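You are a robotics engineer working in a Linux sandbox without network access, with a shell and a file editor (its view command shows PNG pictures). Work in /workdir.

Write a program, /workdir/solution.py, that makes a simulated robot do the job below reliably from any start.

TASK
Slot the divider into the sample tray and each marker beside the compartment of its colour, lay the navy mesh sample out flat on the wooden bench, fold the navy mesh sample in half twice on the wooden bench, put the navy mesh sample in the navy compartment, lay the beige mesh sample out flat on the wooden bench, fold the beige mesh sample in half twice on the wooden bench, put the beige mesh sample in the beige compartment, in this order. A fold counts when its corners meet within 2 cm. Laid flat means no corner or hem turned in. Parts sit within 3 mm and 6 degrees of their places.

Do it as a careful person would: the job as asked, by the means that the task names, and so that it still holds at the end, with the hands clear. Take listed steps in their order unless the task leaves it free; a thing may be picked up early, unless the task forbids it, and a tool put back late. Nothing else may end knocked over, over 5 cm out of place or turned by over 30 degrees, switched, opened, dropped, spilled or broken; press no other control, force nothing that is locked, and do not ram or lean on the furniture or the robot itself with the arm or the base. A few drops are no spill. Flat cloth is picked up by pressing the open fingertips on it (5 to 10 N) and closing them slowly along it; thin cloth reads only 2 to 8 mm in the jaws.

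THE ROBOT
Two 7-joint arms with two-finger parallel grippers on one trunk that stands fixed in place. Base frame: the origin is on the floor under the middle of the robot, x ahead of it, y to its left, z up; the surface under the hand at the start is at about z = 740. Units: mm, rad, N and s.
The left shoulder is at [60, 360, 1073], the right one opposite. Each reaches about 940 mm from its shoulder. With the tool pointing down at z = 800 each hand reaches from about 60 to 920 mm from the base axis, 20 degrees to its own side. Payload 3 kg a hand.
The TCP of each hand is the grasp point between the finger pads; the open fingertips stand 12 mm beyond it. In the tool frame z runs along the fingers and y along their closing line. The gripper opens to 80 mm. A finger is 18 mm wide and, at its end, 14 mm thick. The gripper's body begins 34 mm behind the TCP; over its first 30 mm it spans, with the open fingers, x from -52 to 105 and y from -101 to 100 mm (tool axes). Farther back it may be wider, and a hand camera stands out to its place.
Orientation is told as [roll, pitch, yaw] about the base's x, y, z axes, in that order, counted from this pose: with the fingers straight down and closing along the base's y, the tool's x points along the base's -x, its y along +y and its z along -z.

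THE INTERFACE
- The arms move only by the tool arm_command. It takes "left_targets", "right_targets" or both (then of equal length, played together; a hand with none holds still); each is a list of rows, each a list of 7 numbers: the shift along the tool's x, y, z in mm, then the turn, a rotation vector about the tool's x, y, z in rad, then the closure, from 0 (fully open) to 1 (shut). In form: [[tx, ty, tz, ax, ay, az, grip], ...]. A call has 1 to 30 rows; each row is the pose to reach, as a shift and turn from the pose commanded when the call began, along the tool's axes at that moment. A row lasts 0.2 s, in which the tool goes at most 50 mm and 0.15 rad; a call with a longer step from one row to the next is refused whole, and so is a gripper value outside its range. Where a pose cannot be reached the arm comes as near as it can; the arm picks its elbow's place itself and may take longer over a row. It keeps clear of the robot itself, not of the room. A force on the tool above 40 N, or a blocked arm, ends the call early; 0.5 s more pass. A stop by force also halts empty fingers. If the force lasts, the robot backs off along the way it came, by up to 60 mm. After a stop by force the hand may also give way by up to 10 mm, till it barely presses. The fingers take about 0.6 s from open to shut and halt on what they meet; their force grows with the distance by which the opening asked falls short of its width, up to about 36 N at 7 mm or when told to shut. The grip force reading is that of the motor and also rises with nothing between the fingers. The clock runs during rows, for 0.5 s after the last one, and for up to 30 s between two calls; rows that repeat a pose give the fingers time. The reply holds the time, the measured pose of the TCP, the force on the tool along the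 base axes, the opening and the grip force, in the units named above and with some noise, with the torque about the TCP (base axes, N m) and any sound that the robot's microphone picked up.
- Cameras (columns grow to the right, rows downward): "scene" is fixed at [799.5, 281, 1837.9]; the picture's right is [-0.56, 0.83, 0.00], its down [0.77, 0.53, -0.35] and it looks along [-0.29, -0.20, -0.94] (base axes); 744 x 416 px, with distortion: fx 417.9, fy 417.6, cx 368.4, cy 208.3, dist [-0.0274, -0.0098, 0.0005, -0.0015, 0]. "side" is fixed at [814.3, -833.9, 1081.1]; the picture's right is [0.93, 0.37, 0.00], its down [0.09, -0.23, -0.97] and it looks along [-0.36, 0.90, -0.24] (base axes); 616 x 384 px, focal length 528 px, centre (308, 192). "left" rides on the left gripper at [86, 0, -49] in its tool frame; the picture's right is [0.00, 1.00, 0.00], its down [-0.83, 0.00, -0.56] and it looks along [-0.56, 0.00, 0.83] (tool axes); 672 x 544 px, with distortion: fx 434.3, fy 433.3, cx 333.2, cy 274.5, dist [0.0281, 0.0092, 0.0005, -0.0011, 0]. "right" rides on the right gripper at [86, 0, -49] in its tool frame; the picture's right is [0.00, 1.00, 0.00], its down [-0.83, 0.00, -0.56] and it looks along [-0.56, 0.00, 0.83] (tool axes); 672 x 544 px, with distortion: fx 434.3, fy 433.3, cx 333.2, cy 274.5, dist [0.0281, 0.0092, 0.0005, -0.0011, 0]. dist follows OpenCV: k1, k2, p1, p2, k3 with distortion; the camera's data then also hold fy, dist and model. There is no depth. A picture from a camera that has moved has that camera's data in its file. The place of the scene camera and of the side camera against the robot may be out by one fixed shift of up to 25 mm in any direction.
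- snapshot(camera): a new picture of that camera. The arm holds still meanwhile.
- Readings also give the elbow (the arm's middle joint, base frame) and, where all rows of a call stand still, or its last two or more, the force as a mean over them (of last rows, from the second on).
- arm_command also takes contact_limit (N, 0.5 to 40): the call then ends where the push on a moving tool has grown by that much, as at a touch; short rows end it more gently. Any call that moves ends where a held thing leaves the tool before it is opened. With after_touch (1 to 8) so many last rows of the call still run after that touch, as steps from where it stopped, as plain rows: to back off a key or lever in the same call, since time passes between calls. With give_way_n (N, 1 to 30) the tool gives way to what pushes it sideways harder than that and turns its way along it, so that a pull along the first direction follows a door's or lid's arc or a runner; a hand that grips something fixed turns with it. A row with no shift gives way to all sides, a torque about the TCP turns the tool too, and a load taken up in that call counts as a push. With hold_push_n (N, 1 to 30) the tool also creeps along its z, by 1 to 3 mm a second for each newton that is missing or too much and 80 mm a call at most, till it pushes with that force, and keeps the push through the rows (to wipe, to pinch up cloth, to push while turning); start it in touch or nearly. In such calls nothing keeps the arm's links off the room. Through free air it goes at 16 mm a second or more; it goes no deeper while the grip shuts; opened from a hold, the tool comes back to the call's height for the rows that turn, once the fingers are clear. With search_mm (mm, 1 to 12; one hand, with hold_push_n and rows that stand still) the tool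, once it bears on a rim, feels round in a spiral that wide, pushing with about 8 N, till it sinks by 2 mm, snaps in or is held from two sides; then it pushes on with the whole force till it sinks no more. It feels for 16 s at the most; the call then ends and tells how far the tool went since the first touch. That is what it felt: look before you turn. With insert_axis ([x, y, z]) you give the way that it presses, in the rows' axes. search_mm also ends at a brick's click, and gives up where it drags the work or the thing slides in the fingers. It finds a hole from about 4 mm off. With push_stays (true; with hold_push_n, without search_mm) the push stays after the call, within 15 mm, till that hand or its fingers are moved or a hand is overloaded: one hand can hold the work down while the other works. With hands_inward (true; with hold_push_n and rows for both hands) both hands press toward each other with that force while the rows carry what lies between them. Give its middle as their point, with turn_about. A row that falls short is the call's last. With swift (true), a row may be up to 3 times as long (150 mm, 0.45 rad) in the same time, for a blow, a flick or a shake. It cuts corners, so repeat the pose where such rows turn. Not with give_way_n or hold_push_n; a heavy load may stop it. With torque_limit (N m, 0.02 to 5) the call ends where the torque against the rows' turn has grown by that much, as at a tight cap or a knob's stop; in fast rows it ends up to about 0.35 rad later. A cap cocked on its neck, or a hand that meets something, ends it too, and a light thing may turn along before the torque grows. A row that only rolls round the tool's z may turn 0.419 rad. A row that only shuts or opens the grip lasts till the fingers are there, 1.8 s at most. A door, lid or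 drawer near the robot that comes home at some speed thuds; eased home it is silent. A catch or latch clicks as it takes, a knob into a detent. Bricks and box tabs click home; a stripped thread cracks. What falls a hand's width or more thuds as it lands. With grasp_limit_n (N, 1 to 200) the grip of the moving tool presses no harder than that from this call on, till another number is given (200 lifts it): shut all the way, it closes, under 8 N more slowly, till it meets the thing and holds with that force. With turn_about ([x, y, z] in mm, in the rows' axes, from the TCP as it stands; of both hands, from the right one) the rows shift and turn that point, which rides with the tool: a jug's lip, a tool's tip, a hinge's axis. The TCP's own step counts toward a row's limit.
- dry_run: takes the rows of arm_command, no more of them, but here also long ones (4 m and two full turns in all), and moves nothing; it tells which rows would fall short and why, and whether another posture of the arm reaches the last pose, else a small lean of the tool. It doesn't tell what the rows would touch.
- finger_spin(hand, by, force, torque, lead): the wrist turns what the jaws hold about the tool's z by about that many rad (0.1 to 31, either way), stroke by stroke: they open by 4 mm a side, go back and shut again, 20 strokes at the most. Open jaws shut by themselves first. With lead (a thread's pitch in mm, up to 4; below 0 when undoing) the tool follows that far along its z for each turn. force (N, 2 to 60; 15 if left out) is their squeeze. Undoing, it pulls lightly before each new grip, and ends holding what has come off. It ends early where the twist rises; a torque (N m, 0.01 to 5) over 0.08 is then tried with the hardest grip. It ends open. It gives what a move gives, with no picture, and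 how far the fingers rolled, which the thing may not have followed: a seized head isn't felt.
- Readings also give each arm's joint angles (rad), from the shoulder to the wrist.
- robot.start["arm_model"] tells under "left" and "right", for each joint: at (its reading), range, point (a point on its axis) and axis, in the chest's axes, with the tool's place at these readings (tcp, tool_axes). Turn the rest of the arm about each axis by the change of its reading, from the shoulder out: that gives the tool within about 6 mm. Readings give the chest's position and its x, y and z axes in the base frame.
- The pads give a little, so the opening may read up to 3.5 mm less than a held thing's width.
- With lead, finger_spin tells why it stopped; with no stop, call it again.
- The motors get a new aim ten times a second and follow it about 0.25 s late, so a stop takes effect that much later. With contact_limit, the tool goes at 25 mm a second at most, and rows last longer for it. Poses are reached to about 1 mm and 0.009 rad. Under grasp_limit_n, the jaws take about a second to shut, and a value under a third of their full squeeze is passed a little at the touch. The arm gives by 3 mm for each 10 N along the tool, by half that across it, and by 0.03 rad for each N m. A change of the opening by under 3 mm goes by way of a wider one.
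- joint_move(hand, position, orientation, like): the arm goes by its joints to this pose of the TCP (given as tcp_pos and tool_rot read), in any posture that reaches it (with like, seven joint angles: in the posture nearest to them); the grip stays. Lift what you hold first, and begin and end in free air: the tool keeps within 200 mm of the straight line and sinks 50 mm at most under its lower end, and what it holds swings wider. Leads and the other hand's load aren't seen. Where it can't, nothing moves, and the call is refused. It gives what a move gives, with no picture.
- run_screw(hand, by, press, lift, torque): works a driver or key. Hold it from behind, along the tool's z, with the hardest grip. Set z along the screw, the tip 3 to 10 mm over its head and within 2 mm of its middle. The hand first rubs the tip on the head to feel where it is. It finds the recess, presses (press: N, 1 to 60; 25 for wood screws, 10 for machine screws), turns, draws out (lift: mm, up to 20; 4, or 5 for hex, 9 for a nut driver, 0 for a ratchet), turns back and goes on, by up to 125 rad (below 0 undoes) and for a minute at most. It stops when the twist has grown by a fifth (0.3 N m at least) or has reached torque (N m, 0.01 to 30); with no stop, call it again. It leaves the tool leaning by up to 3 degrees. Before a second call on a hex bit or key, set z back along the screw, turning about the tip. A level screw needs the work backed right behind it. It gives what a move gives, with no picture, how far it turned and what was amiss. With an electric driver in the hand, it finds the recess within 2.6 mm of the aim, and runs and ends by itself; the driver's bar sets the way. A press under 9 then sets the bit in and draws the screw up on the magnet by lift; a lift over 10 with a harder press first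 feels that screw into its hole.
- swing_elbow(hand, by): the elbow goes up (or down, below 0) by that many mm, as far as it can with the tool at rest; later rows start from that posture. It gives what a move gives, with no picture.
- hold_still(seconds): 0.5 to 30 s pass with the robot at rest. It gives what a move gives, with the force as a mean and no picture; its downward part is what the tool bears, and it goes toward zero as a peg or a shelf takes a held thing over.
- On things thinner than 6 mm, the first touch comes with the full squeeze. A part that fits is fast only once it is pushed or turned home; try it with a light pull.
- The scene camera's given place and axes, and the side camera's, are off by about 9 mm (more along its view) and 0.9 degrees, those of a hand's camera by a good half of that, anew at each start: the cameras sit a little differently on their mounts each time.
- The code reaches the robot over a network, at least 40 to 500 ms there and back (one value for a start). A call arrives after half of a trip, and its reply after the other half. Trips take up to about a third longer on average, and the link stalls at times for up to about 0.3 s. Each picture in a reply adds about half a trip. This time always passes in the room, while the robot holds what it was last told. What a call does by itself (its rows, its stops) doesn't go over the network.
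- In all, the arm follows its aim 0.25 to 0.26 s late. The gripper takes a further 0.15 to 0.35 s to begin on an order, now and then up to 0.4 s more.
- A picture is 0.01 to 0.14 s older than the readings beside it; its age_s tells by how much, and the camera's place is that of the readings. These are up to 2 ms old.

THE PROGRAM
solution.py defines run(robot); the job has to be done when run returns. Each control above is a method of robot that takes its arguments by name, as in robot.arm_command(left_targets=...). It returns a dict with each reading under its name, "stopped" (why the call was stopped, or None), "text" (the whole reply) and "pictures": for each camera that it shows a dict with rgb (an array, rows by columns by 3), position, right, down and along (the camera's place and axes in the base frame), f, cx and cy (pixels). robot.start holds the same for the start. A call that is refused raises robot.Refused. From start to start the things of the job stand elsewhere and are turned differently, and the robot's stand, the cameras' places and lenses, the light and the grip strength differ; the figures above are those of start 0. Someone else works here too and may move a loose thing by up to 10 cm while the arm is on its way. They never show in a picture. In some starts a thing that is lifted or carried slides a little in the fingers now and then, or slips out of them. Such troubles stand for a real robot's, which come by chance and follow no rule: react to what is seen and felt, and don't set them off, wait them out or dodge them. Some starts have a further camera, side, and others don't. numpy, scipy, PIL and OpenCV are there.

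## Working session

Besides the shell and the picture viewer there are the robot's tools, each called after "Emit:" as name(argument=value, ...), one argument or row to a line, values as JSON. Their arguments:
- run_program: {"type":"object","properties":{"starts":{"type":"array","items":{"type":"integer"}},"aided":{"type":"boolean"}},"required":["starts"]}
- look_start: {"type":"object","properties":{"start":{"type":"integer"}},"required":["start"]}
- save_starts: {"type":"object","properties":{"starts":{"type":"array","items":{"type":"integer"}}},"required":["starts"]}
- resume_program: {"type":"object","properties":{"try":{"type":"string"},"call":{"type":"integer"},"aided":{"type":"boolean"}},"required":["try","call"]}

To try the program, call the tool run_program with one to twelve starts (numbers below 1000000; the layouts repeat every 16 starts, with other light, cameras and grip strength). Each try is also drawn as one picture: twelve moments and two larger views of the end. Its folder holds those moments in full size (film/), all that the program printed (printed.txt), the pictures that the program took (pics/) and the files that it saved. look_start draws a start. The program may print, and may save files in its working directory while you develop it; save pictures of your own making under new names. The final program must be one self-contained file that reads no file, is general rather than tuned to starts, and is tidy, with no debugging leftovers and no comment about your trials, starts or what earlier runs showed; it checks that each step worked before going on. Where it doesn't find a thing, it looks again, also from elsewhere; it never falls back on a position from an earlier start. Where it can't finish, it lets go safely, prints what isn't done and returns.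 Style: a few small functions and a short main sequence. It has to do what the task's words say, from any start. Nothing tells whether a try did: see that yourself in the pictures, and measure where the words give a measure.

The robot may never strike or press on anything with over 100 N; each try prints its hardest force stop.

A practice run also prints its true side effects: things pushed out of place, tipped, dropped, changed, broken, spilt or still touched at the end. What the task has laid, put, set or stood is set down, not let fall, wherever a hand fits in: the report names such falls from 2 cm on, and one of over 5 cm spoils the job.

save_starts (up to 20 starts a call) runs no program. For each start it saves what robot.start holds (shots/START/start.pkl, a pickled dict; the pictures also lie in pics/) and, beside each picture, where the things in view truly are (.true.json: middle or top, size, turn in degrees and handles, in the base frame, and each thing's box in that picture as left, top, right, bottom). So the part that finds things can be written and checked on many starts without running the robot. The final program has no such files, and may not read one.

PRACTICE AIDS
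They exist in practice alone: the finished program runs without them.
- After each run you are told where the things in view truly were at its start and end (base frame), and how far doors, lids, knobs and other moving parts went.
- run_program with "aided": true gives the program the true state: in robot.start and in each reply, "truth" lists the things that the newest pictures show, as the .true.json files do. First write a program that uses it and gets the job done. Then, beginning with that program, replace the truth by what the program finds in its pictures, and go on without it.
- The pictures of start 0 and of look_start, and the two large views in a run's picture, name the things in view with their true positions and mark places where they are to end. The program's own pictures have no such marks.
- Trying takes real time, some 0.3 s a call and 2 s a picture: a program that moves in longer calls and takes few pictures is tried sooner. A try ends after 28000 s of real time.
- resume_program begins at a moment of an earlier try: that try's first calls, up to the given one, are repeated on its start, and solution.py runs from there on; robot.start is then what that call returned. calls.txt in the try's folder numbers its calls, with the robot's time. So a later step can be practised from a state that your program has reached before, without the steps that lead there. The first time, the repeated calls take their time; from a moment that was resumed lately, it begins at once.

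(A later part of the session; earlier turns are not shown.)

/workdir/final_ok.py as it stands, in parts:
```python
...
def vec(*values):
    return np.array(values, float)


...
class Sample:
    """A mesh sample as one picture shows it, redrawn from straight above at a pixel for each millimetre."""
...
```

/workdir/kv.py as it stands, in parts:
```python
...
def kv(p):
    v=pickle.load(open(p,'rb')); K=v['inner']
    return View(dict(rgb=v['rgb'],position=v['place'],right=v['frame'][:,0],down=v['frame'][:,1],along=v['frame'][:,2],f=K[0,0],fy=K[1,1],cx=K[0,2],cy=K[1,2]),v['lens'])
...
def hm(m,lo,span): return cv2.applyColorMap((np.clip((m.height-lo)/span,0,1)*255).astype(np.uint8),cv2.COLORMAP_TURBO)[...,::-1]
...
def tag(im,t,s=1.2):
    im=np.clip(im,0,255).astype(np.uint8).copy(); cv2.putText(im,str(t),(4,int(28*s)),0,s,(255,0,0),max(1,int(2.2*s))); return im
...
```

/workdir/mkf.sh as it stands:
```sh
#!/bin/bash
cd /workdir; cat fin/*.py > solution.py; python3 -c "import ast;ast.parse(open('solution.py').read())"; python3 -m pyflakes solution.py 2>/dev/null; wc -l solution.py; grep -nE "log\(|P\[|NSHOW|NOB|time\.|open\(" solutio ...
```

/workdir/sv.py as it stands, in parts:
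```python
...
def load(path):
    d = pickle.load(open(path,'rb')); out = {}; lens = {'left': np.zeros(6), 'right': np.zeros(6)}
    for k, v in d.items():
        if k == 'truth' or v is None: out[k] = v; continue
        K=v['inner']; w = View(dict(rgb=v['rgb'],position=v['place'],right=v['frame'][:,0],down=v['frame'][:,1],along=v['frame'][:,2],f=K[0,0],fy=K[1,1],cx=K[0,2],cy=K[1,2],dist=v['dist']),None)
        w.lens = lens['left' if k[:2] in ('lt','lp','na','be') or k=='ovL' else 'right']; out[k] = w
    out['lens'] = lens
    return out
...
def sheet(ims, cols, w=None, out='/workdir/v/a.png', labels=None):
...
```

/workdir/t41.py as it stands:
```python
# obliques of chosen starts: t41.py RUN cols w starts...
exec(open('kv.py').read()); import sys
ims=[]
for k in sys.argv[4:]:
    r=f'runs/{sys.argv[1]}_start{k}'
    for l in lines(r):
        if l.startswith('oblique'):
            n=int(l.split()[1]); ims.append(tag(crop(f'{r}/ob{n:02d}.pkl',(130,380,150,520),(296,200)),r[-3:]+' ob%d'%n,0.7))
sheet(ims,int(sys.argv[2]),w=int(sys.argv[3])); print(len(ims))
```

```bash
cd /workdir; ./mkf.sh; for r in runs/054_*; do echo "== ${r: -3} $(stat -c %y $r/log.txt | cut -c12-19) $(grep RIGID $r/log.txt)"; grep -E "^(SHUTTLE|PINCH|CRASH|TROUBLE|STRIP F)" $r/log.txt | sed 's/SHUTTLE //; s/\.0//g; s/,//g' | cut -c1-150; done
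```

```text
1935 solution.py
== 501 16:10:13 RIGID 45.842
STACK None 828
== 502 16:11:53 RIGID 509.073
STACK [5 11] 1332
PINCH S True 16.9
S 1 [7 16]  len [151 165] y [-84 84] x [-74 82] 1 [-6 12 14 13 12 13 19 30 44 49 44 -1]
 drag24 2 [7 17]  len [151 179] y [-108 77] x [-73 82] 3 [11 15 13 12 13 13 16 25 39 42 37 30]
PINCH S True 20.9
S 3 [-0 9] HUMP len [133 154] y [-59 85] x [-78 72] 89 [-6 38 41 35 25 17 15 14 14 14 15 -6]
 drag32 4 [2 -0] HUMP len [114 147] y [-60 79] x [-49 102] 84 [-6 46 45 37 24 19 19 17 16 17 19 -6]
PINCH S False 30.5
== 503 16:11:05 RIGID 424.957
STACK [-0 6] 1612
PINCH T True 19.5
T 1 [0 19] HUMP len [156 165] y [-73 100] x [-85 72] 0 [23 27 21 16 13 15 23 36 46 48 41 -6]
 drag32 2 [3 16]  len [157 193] y [-107 83] x [-87 72] 0 [12 14 13 12 12 13 13 17 25 29 30 29]
PINCH T True 15.6
T 3 [0 1] HUMP len [158 161] y [-76 85] x [-87 76] -90 [-6 36 37 37 37 36 36 38 40 42 43 41]
== 507 16:10:14 RIGID 448.8
STACK [-2 8] 1147
PINCH E True 17.9
E 1 [2 13]  len [152 187] y [-97 91] x [-89 67] -3 [23 23 25 24 18 14 13 14 17 22 27 29]
 drag21 2 [2 14] HUMP len [151 189] y [-79 111] x [-88 69] -3 [25 24 23 21 16 13 13 13 16 21 26 28]
PINCH S True 15.1
Sr 3 [2 5] HUMP len [165 168] y [-97 85] x [-86 89] -81 [-6 32 34 37 39 42 45 47 48 50 51 49]
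 drag11 4 [-3 22]  len [159 178] y [-111 95] x [-99 91] 21 [16 21 18 16 15 14 14 28 35 39 41 38]
PINCH E True 14.2
E 5 [-2 36]  len [154 196] y [-114 101] x [-89 89] 10 [4 28 25 25 23 16 16 22 28 34 38 38]
 drag12 6 [-3 37]  len [158 199] y [-103 111] x [-93 88] 9 [5 25 23 23 21 16 14 20 25 29 34 36]
PINCH E True 14.3
E 7 [-2 25]  len [155 193] y [-95 111] x [-86 85] 7 [20 22 20 17 15 14 17 23 28 32 35 36]
== 508 16:11:53 RIGID 41.034
STACK [-1 12] 692
PINCH S True 16.8
S 1 [-1 23] HUMP len [153 147] y [-93 65] x [-84 67] -1 [-6 12 28 28 23 18 20 25 31 38 42 29]
 drag15 2 [0 22]  len [155 147] y [-112 58] x [-85 70] 0 [-6 25 26 27 20 16 18 22 27 34 36 -6]
PINCH S True 15.4
S 3 [-4 26] HUMP len [148 155] y [-105 66] x [-89 89] 8 [-6 -6 27 26 24 17 15 17 22 30 35 33]
PINCH S True 17.8
Sr 4 [-2 19] HUMP len [146 167] y [-113 73] x [-87 81] 4 [-6 30 29 21 22 18 14 16 22 29 36 37]
PINCH S True 18.4
Sr 5 [-13 23] HUMP len [145 172] y [-96 87] x [-92 71] 4 [-6 27 26 16 17 19 18 20 25 29 35 38]
 drag13 6 [9 27] HUMP len [147 183] y [-119 64] x [-87 71] 2 [38 37 32 20 19 19 19 20 23 27 32 32]
PINCH S True 23.2
Sr 7 [45 45] HUMP len [143 179] y [-114 71] x [-75 96] 4 [5 31 21 19 12 23 25 28 33 39 40 36]
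== 511 16:10:57 RIGID 42.949
STACK [-1 9] 714
PINCH S True 15.4
S 1 None  len None y [-113 67] x [-93 80] 8 [-6 -6 17 19 18 15 14 20 48 59 65 57]
== 517 16:10:15 RIGID 42.966
STACK [-1 9] 927
PINCH T True 14.8
T 1 [3 16]  len [155 187] y [-85 110] x [-90 83] -7 [23 24 16 13 12 12 13 17 29 35 35 30]
PINCH T True 16.2
T 2 [3 20]  len [150 195] y [-95 115] x [-96 91] -16 [12 14 12 12 12 12 12 16 29 36 35 30]
PINCH T True 16.2
T 3 [-3 20]  len [150 196] y [-82 113] x [-82 79] -4 [14 16 14 14 14 14 14 17 25 32 34 31]
PINCH E False 8.2
PINCH E False 10.9
PINCH E False 7.2
E nopinch
== 524 16:10:57 RIGID 46.448
STACK [-2 10] 786
PINCH T True 15.3
T 1 [3 -0] HUMP len [143 159] y [-100 70] x [-86 76] -89 [-6 18 20 22 24 27 30 37 44 49 49 -6]
 drag9 2 [4 2] HUMP len [145 157] y [-93 70] x [-96 71] -89 [-6 17 17 18 19 22 26 33 40 46 47 -6]
PINCH S False 13
PINCH S False 13.4
PINCH S False 13.4
S nopinch
== 527 16:11:45 RIGID 41.483
STACK [-0 8] 1125
PINCH T True 16.1
T 1 [3 12]  len [151 187] y [-77 115] x [-89 77] -6 [19 18 14 13 13 13 13 17 27 34 35 31]
PINCH T True 17.4
T 2 [1 21] HUMP len [154 179] y [-89 92] x [-86 72] -3 [24 34 27 23 18 16 16 24 41 49 47 32]
 drag20 3 [1 19] HUMP len [152 183] y [-105 80] x [-86 69] -2 [18 26 20 16 13 11 12 19 33 41 41 31]
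PINCH S True 17.5
Sr 4 [3 16]  len [156 187] y [-77 110] x [-87 67] 0 [11 19 19 19 17 15 15 21 31 39 39 32]
PINCH T True 18
T 5 [4 20] HUMP len [155 182] y [-85 105] x [-87 79] -6 [18 28 24 21 17 13 14 21 36 43 42 31]
 drag24 6 [3 18] HUMP len [154 187] y [-105 85] x [-87 72] -4 [13 25 22 21 18 15 15 22 36 42 40 32]
PINCH S True 18
== 533 16:10:59 RIGID 48.181
STACK [-1 6] 800
PINCH E True 16.7
E 1 [-3 19]  len [153 190] y [-111 95] x [-94 80] 8 [23 27 26 23 17 13 14 16 19 24 28 30]
 drag17 2 [-3 20]  len [153 190] y [-94 110] x [-94 76] 7 [26 27 26 22 17 14 14 15 19 23 28 30]
PINCH E True 15.6
E 3 [-2 29]  len [153 200] y [-112 93] x [-81 86] 5 [8 14 15 16 15 14 14 15 18 23 28 32]
PINCH E False 9.8
PINCH E False 8
PINCH E False 7.2
E nopinch
== 540 16:10:12 RIGID 47.358
== 543 16:11:50 RIGID 42.845
STACK [-2 11] 714
PINCH E True 15.8
E 1 [-1 14] HUMP len [152 189] y [-106 89] x [-85 74] 4 [24 26 26 24 17 13 13 14 17 22 27 29]
 drag23 2 [-2 16] HUMP len [153 191] y [-83 109] x [-84 71] 4 [27 27 26 22 17 14 14 16 19 24 29 32]
PINCH S True 16.4
Sr 3 [2 26]  len [149 192] y [-91 114] x [-88 83] -9 [12 15 14 14 15 14 15 22 30 35 35 32]
PINCH E False 10.7
PINCH E False 11.3
PINCH E False 10.9
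E nopinch
```

```bash
cd /workdir; python3 t41.py 054 6 270 507 533 543 503 517 527
```

```text
23
```

View /workdir/v/a.png

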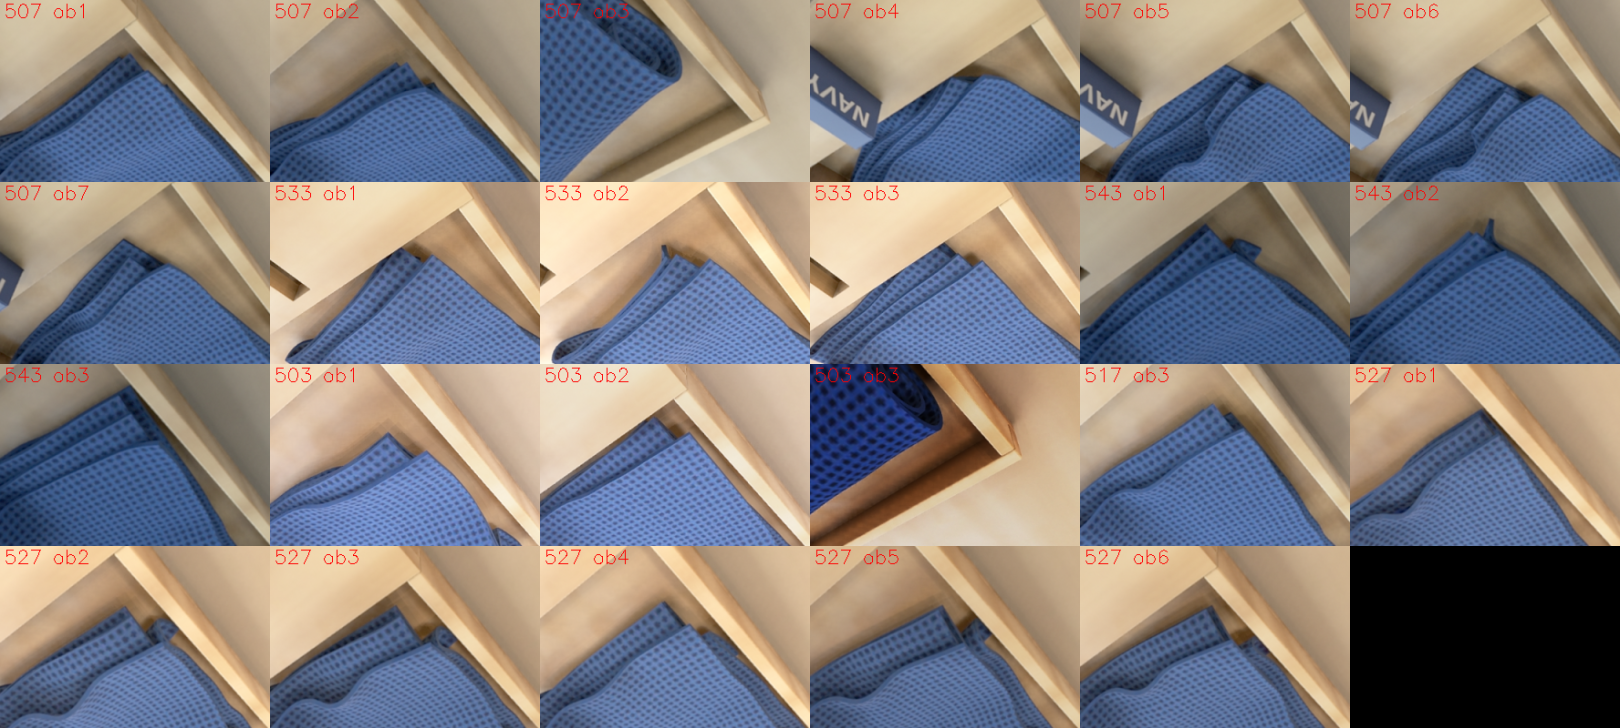

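```bash
cd /workdir; grep -n "def carry_stack" -A22 lib_051/70_fold.py | tail -17; grep -h "free4" lib_051/*.py exp/*.py | grep -v "P\['free4'\]" | head -3 | cut -c1-200; for r in runs/051_*; do awk -v r=${r: -3} '/^STACK True/{k=0} /^see s/{s=$2; c=$3} /^inspect 4/{i=$0} /^pinched/{p=$2} /^stowed/{k++; print r, s, c, k, p, substr(i,15,60), substr($0,index($0,"sides"),24)}' $r/log.txt; done | sed 's/\.0//g' | tee v/st51.txt; cat > t62.py <<'EOF'
exec(open('/workdir/kv.py').read())
ims=[]
for l in [l.split() for l in open('v/st51.txt') if l.split()[3]=='1'][int(sys.argv[1])::2]:
    V=[kv(f'runs/051_start{l[0]}/{l[1]}_{k}.pkl') for k in range(3)]; sl=np.arccos(-V[0].frame[2,2])-0.13
    m=Sample(V,l[2],V[0].place+330*vec(np.sin(sl),0,0),125,759); ims.append(tag(hm(m,746,45)[25:-25],f'{l[0]} {l[1]}',.6))
pickle.dump(ims,open(f'v/p{sys.argv[1]}.pkl','wb'))
EOF
export OMP_NUM_THREADS=1; (python3 t62.py 0 & python3 t62.py 1; wait); python3 -c "
exec(open('/workdir/kv.py').read()); sheet(pickle.load(open('v/p0.pkl','rb'))+pickle.load(open('v/p1.pkl','rb')),6)"
```

```text
520-        start, axes = arms.pos("right"), tool(bearing(home[0]))
521-        end = at(goal + (held + [0, 0.5 * (P['free4'] - 26)]) @ home, start[2] + new_floor - floor)
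522-        self.last_seen[colour] = goal + [75, 95] @ home
523-        way = [(start + legs[1] * along + UP * rise,) for along, rise in ((10, 40), (50, 140), (60, 210))]
524-        way += [(end + home[1] * along + UP * rise, axes) for along, rise in ((85, 210), (85, 112))]
525-        if not arms.glide({"right": way}, step=28) or not self.holding():
526-            self.set_down()
527-            return False
528-        keep('hang%02d' % (NOB[0] + 1), arms.photo("right"))
529-        arms.glide({"right": [(end + home[1] * along + UP * rise, axes) for along, rise in ((45, 70), (8, P['free4'] + 8), (0, P['free4']))]}, step=14)
530-        self.release(["right"], 80)
531-        return True
532-
533-    def stow(self, colour, stack):
534-        """Lays the folded sample into its compartment; tells whether it lies there, still folded."""
535-        self.cell.check_tray()
536-        centre, frame = self.cell.tray
         try4=[(73, 13, 76, 14), (68, 16, 78, 16), (62, 12, 78, 18)], short2=12, bias2=0, free4=32, tol1=17, tol2=17, tol3=19)
336 s09 navy 1 [17] beyond [4, 8] exp [-7, 21] hump 17 z 16 15 turn -3 sides [154.66, 187.99] b
336 s11 navy 2 [19.8] beyond [15, 11] exp [14, 5] hump 2 z 14 13 turn 3 sides [163.37, 195.94] b
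336 s21 beige 1 [17.5] beyond [5, 12] exp [2, 22] hump 3 z 14 14 turn 0 sides [149.48, 195.56] b
337 s10 navy 1 [16.6] beyond [2, 3] exp [5, 14] hump 23 z 27 15 turn 2 sides [155.38, 179.86] b
337 s12 navy 2 [23.1] beyond [3, -4] exp [4, 2] hump 27 z 24 15 turn 2 sides [158.6, 175.76] bo
337 s14 navy 3 [19.2] beyond [4, -4] exp [6, 0] hump 23 z 17 15 turn 1 sides [158.12, 1762] b
338 s17 navy 1 [14.5] beyond [-1, 7] exp [-5, 25] hump 13 z 23 15 turn -5 sides [151.81, 189.36] b
338 s29 beige 1 [16.4] beyond [5, 14] exp [2, 17] hump 12 z 12 15 turn 0 sides [154.48, 189.78] b
339 s08 navy 1 [15.1] beyond [-2, 7] exp [2, 16] hump 22 z 15 15 turn 5 sides [154.14, 185.93] b
339 s10 navy 2 [19.6] beyond [15, 12] exp [10, 8] hump 2 z 13 13 turn 1 sides [162.31, 194.2] bo
339 s19 beige 1 [16.1] beyond [4, 11] exp [17, 7] hump 16 z 26 15 turn 7 sides [152.74, 183.12] b
339 s21 beige 2 [19.8] beyond [5, 10] exp [2, 14] hump 22 z 23 14 turn -1 sides [156.55, 184.62] b
339 s23 beige 3 [17.9] beyond [5, 11] exp [-9, 15] hump 2 z 12 11 turn -8 sides [149.87, 1936] b
340 s12 navy 1 [15.8] beyond [8, 8] exp [9, 7] hump 3 z 15 14 turn 4 sides [159.36, 194.34] b
340 s22 beige 1 [16.6] beyond [5, 13] exp [4, 23] hump 11 z 13 14 turn -3 sides [151.57, 192.45] b
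341 s21 navy 1 [16] beyond [-1, 7] exp [5, 10] hump 3 z 13 14 turn 4 sides [150.59, 186.47] b
341 s30 beige 1 [16.5] beyond [4, 23] exp [-4, 31] hump 15 z 16 15 turn -3 sides [158.55, 193.43] b
341 s33 beige 2 [16.4] beyond [6, 19] exp [-4, 15] hump 13 z 16 15 turn 7 sides [1605, 189.91] b
342 s17 navy 1 [14.7] beyond [-2, 15] exp [6, 15] hump 11 z 11 13 turn 3 sides [151.96, 188.49] b
343 s08 navy 1 [16] beyond [-2, 11] exp [7, 10] hump 2 z 10 12 turn 3 sides [154.42, 193.57] b
343 s18 beige 1 [18.1] beyond [-4, 27] exp [1, 22] hump 2 z 13 15 turn 3 sides [151.51, 2075] b
343 s20 beige 2 [17.8] beyond [14, 12] exp [17, 10] hump 2 z 14 15 turn 1 sides [152.47, 206.13] b
343 s22 beige 3 [17.9] beyond [6, 7] exp [1, 11] hump 3 z 13 14 turn -1 sides [153, 200.34] bo
343 s46 beige 1 [17.6] beyond [7, 8] exp [15, 17] hump 17 z 16 15 turn 5 sides [153.49, 189.71] b
343 s48 beige 2 [22.7] beyond [-18, 64] exp [-20, 46] hump 2 z -6 13 turn 6 sides [167.24, 194.65] b
343 s50 beige 3 [18.9] beyond [21, 21] exp [27, 5] hump 4 z 16 14 turn 12 sides [178.5, 1959] bo
344 s14 navy 1 [15.4] beyond [1, 6] exp [9, 4] hump 12 z 12 15 turn 9 sides [154.62, 190.45] b
344 s23 beige 1 [15.5] beyond [5, 8] exp [7, 17] hump 11 z 21 14 turn 1 sides [152.18, 195.6] bo
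345 s13 navy 1 [16.9] beyond [6, 5] exp [13, -1] hump 4 z 13 14 turn 9 sides [155.21, 189.37] b
345 s22 beige 1 [16.4] beyond [5, 4] exp [9, 21] hump 17 z 12 15 turn 5 sides [176.58, 185.24] b
345 s24 beige 2 [14.3] beyond [5, 4] exp [3, 17] hump 30 z 22 15 turn -1 sides [168.99, 184.87] b
345 s26 beige 3 [16.5] beyond [6, 5] exp [6, 8] hump 26 z 23 15 turn -8 sides [157.49, 201.29] b
345 s50 beige 1 [16.9] beyond [3, 11] exp [7, 19] hump 29 z 36 15 turn 4 sides [152.82, 182.45] b
345 s52 beige 2 [18] beyond [6, 4] exp [19, 7] hump 12 z 23 14 turn 5 sides [154.36, 182.69] b
346 s08 navy 1 [16.5] beyond [-3, 11] exp [-4, 18] hump 14 z 24 14 turn 0 sides [1546, 185.64] b
346 s18 beige 1 [16.9] beyond [9, 5] exp [32, 8] hump 18 z 20 15 turn 8 sides [152.39, 176.41] b
346 s20 beige 2 [22.3] beyond [8, 5] exp [2, 17] hump 24 z 20 15 turn -2 sides [156.56, 172.14] b
346 s22 beige 3 [23.2] beyond [10, 6] exp [6, 12] hump 22 z 20 15 turn -1 sides [158.82, 172.81] b
346 s34 beige 1 [15.6] beyond [5, 11] exp [-0, 18] hump 3 z 13 13 turn 0 sides [150.86, 1959] b
347 s08 navy 1 [17.3] beyond [3, 7] exp [7, 20] hump 13 z 13 15 turn -4 sides [151.77, 190.24] b
347 s19 beige 1 [21.3] beyond [20, 5] exp [3, 18] hump 14 z 12 15 turn -5 sides [165.14, 191.33] b
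```

View /workdir/v/a.png

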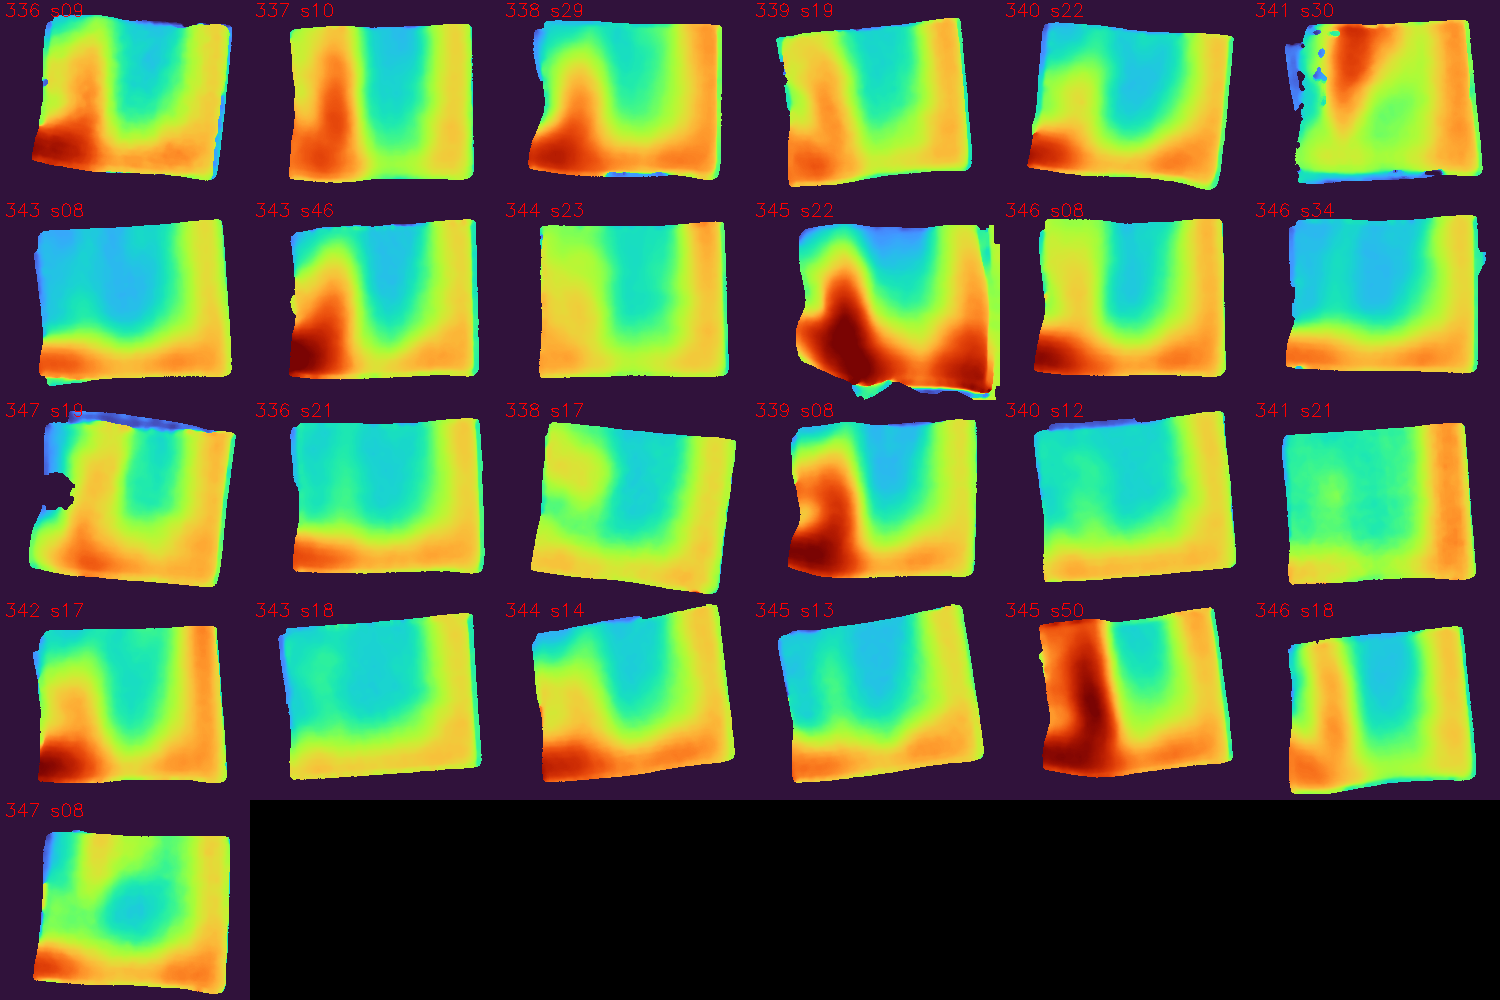

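```bash
cd /workdir; python3 - <<'EOF'
exec(open('/workdir/kv.py').read())
ims=[]
for r,n in (('054_start543',1),('054_start543',2),('054_start533',2),('054_start507',2),('052_start411',4),('052_start426',2),('052_start426',3),('052_start426',5)):
    v=kv(f'runs/{r}/ob{n:02d}.pkl'); ims.append(tag(cv2.resize(255*(v.rgb[140:330,250:480]/255.)**.5,(414,342),interpolation=cv2.INTER_CUBIC),f'{r[-3:]} {n}',.6))
sheet(ims,4)
EOF
for k in 419 443 442 435 410 423; do grep -B12 -m1 "^SHUTTLE" runs/052_start$k/log.txt >/dev/null; awk '/^inspect 4|^pinched/{print FILENAME, substr($0,1,60)} /^SHUTTLE/{exit}' runs/052_start$k/log.txt | tail -3 | cut -c15-; done
```

```text
419/log.txt inspect 4 s06 beyond [-3.0, 9.0] exp [-5.0, 12.0] hump 3 z 1
419/log.txt pinched [15.2] [[474.0, -157.0, 762.0]] 14 4
419/log.txt inspect 4 s09 beyond [-2.0, 27.0] exp [-2.0, 30.0] hump 4 z 
443/log.txt inspect 4 s07 beyond [0.0, 21.0] exp [-20.0, 12.0] hump 4 z 
443/log.txt pinched [14.1] [[514.0, -71.0, 762.0]] 14 4
443/log.txt inspect 4 s10 beyond [0.0, 34.0] exp [-5.0, 34.0] hump 2 z 1
442/log.txt inspect 4 s07 beyond [3.0, 7.0] exp [-1.0, 7.0] hump 12 z 15
442/log.txt pinched [15.5] [[469.0, -1.0, 763.0]] 14 4
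442/log.txt inspect 4 s10 beyond [-1.0, 8.0] exp [3.0, 28.0] hump 11 z 1
435/log.txt inspect 4 s09 beyond [3.0, 11.0] exp [3.0, 14.0] hump 8 z 20
435/log.txt pinched [17.6] [[481.0, -156.0, 763.0]] 14 4
435/log.txt inspect 4 s12 beyond [4.0, 16.0] exp [-10.0, 19.0] hump 3 z 
410/log.txt inspect 4 s11 beyond [-1.0, 7.0] exp [3.0, 13.0] hump 10 z 1
410/log.txt pinched [16.5] [[481.0, -2.0, 763.0]] 14 4
410/log.txt inspect 4 s14 beyond [1.0, 6.0] exp [6.0, 8.0] hump 6 z 14 1
423/log.txt inspect 4 s07 beyond [-0.0, 7.0] exp [-10.0, 11.0] hump 7 z 
423/log.txt pinched [15.3] [[519.0, -56.0, 763.0]] 14 4
423/log.txt inspect 4 s10 beyond [-1.0, 8.0] exp [2.0, 26.0] hump 30 z 3
```

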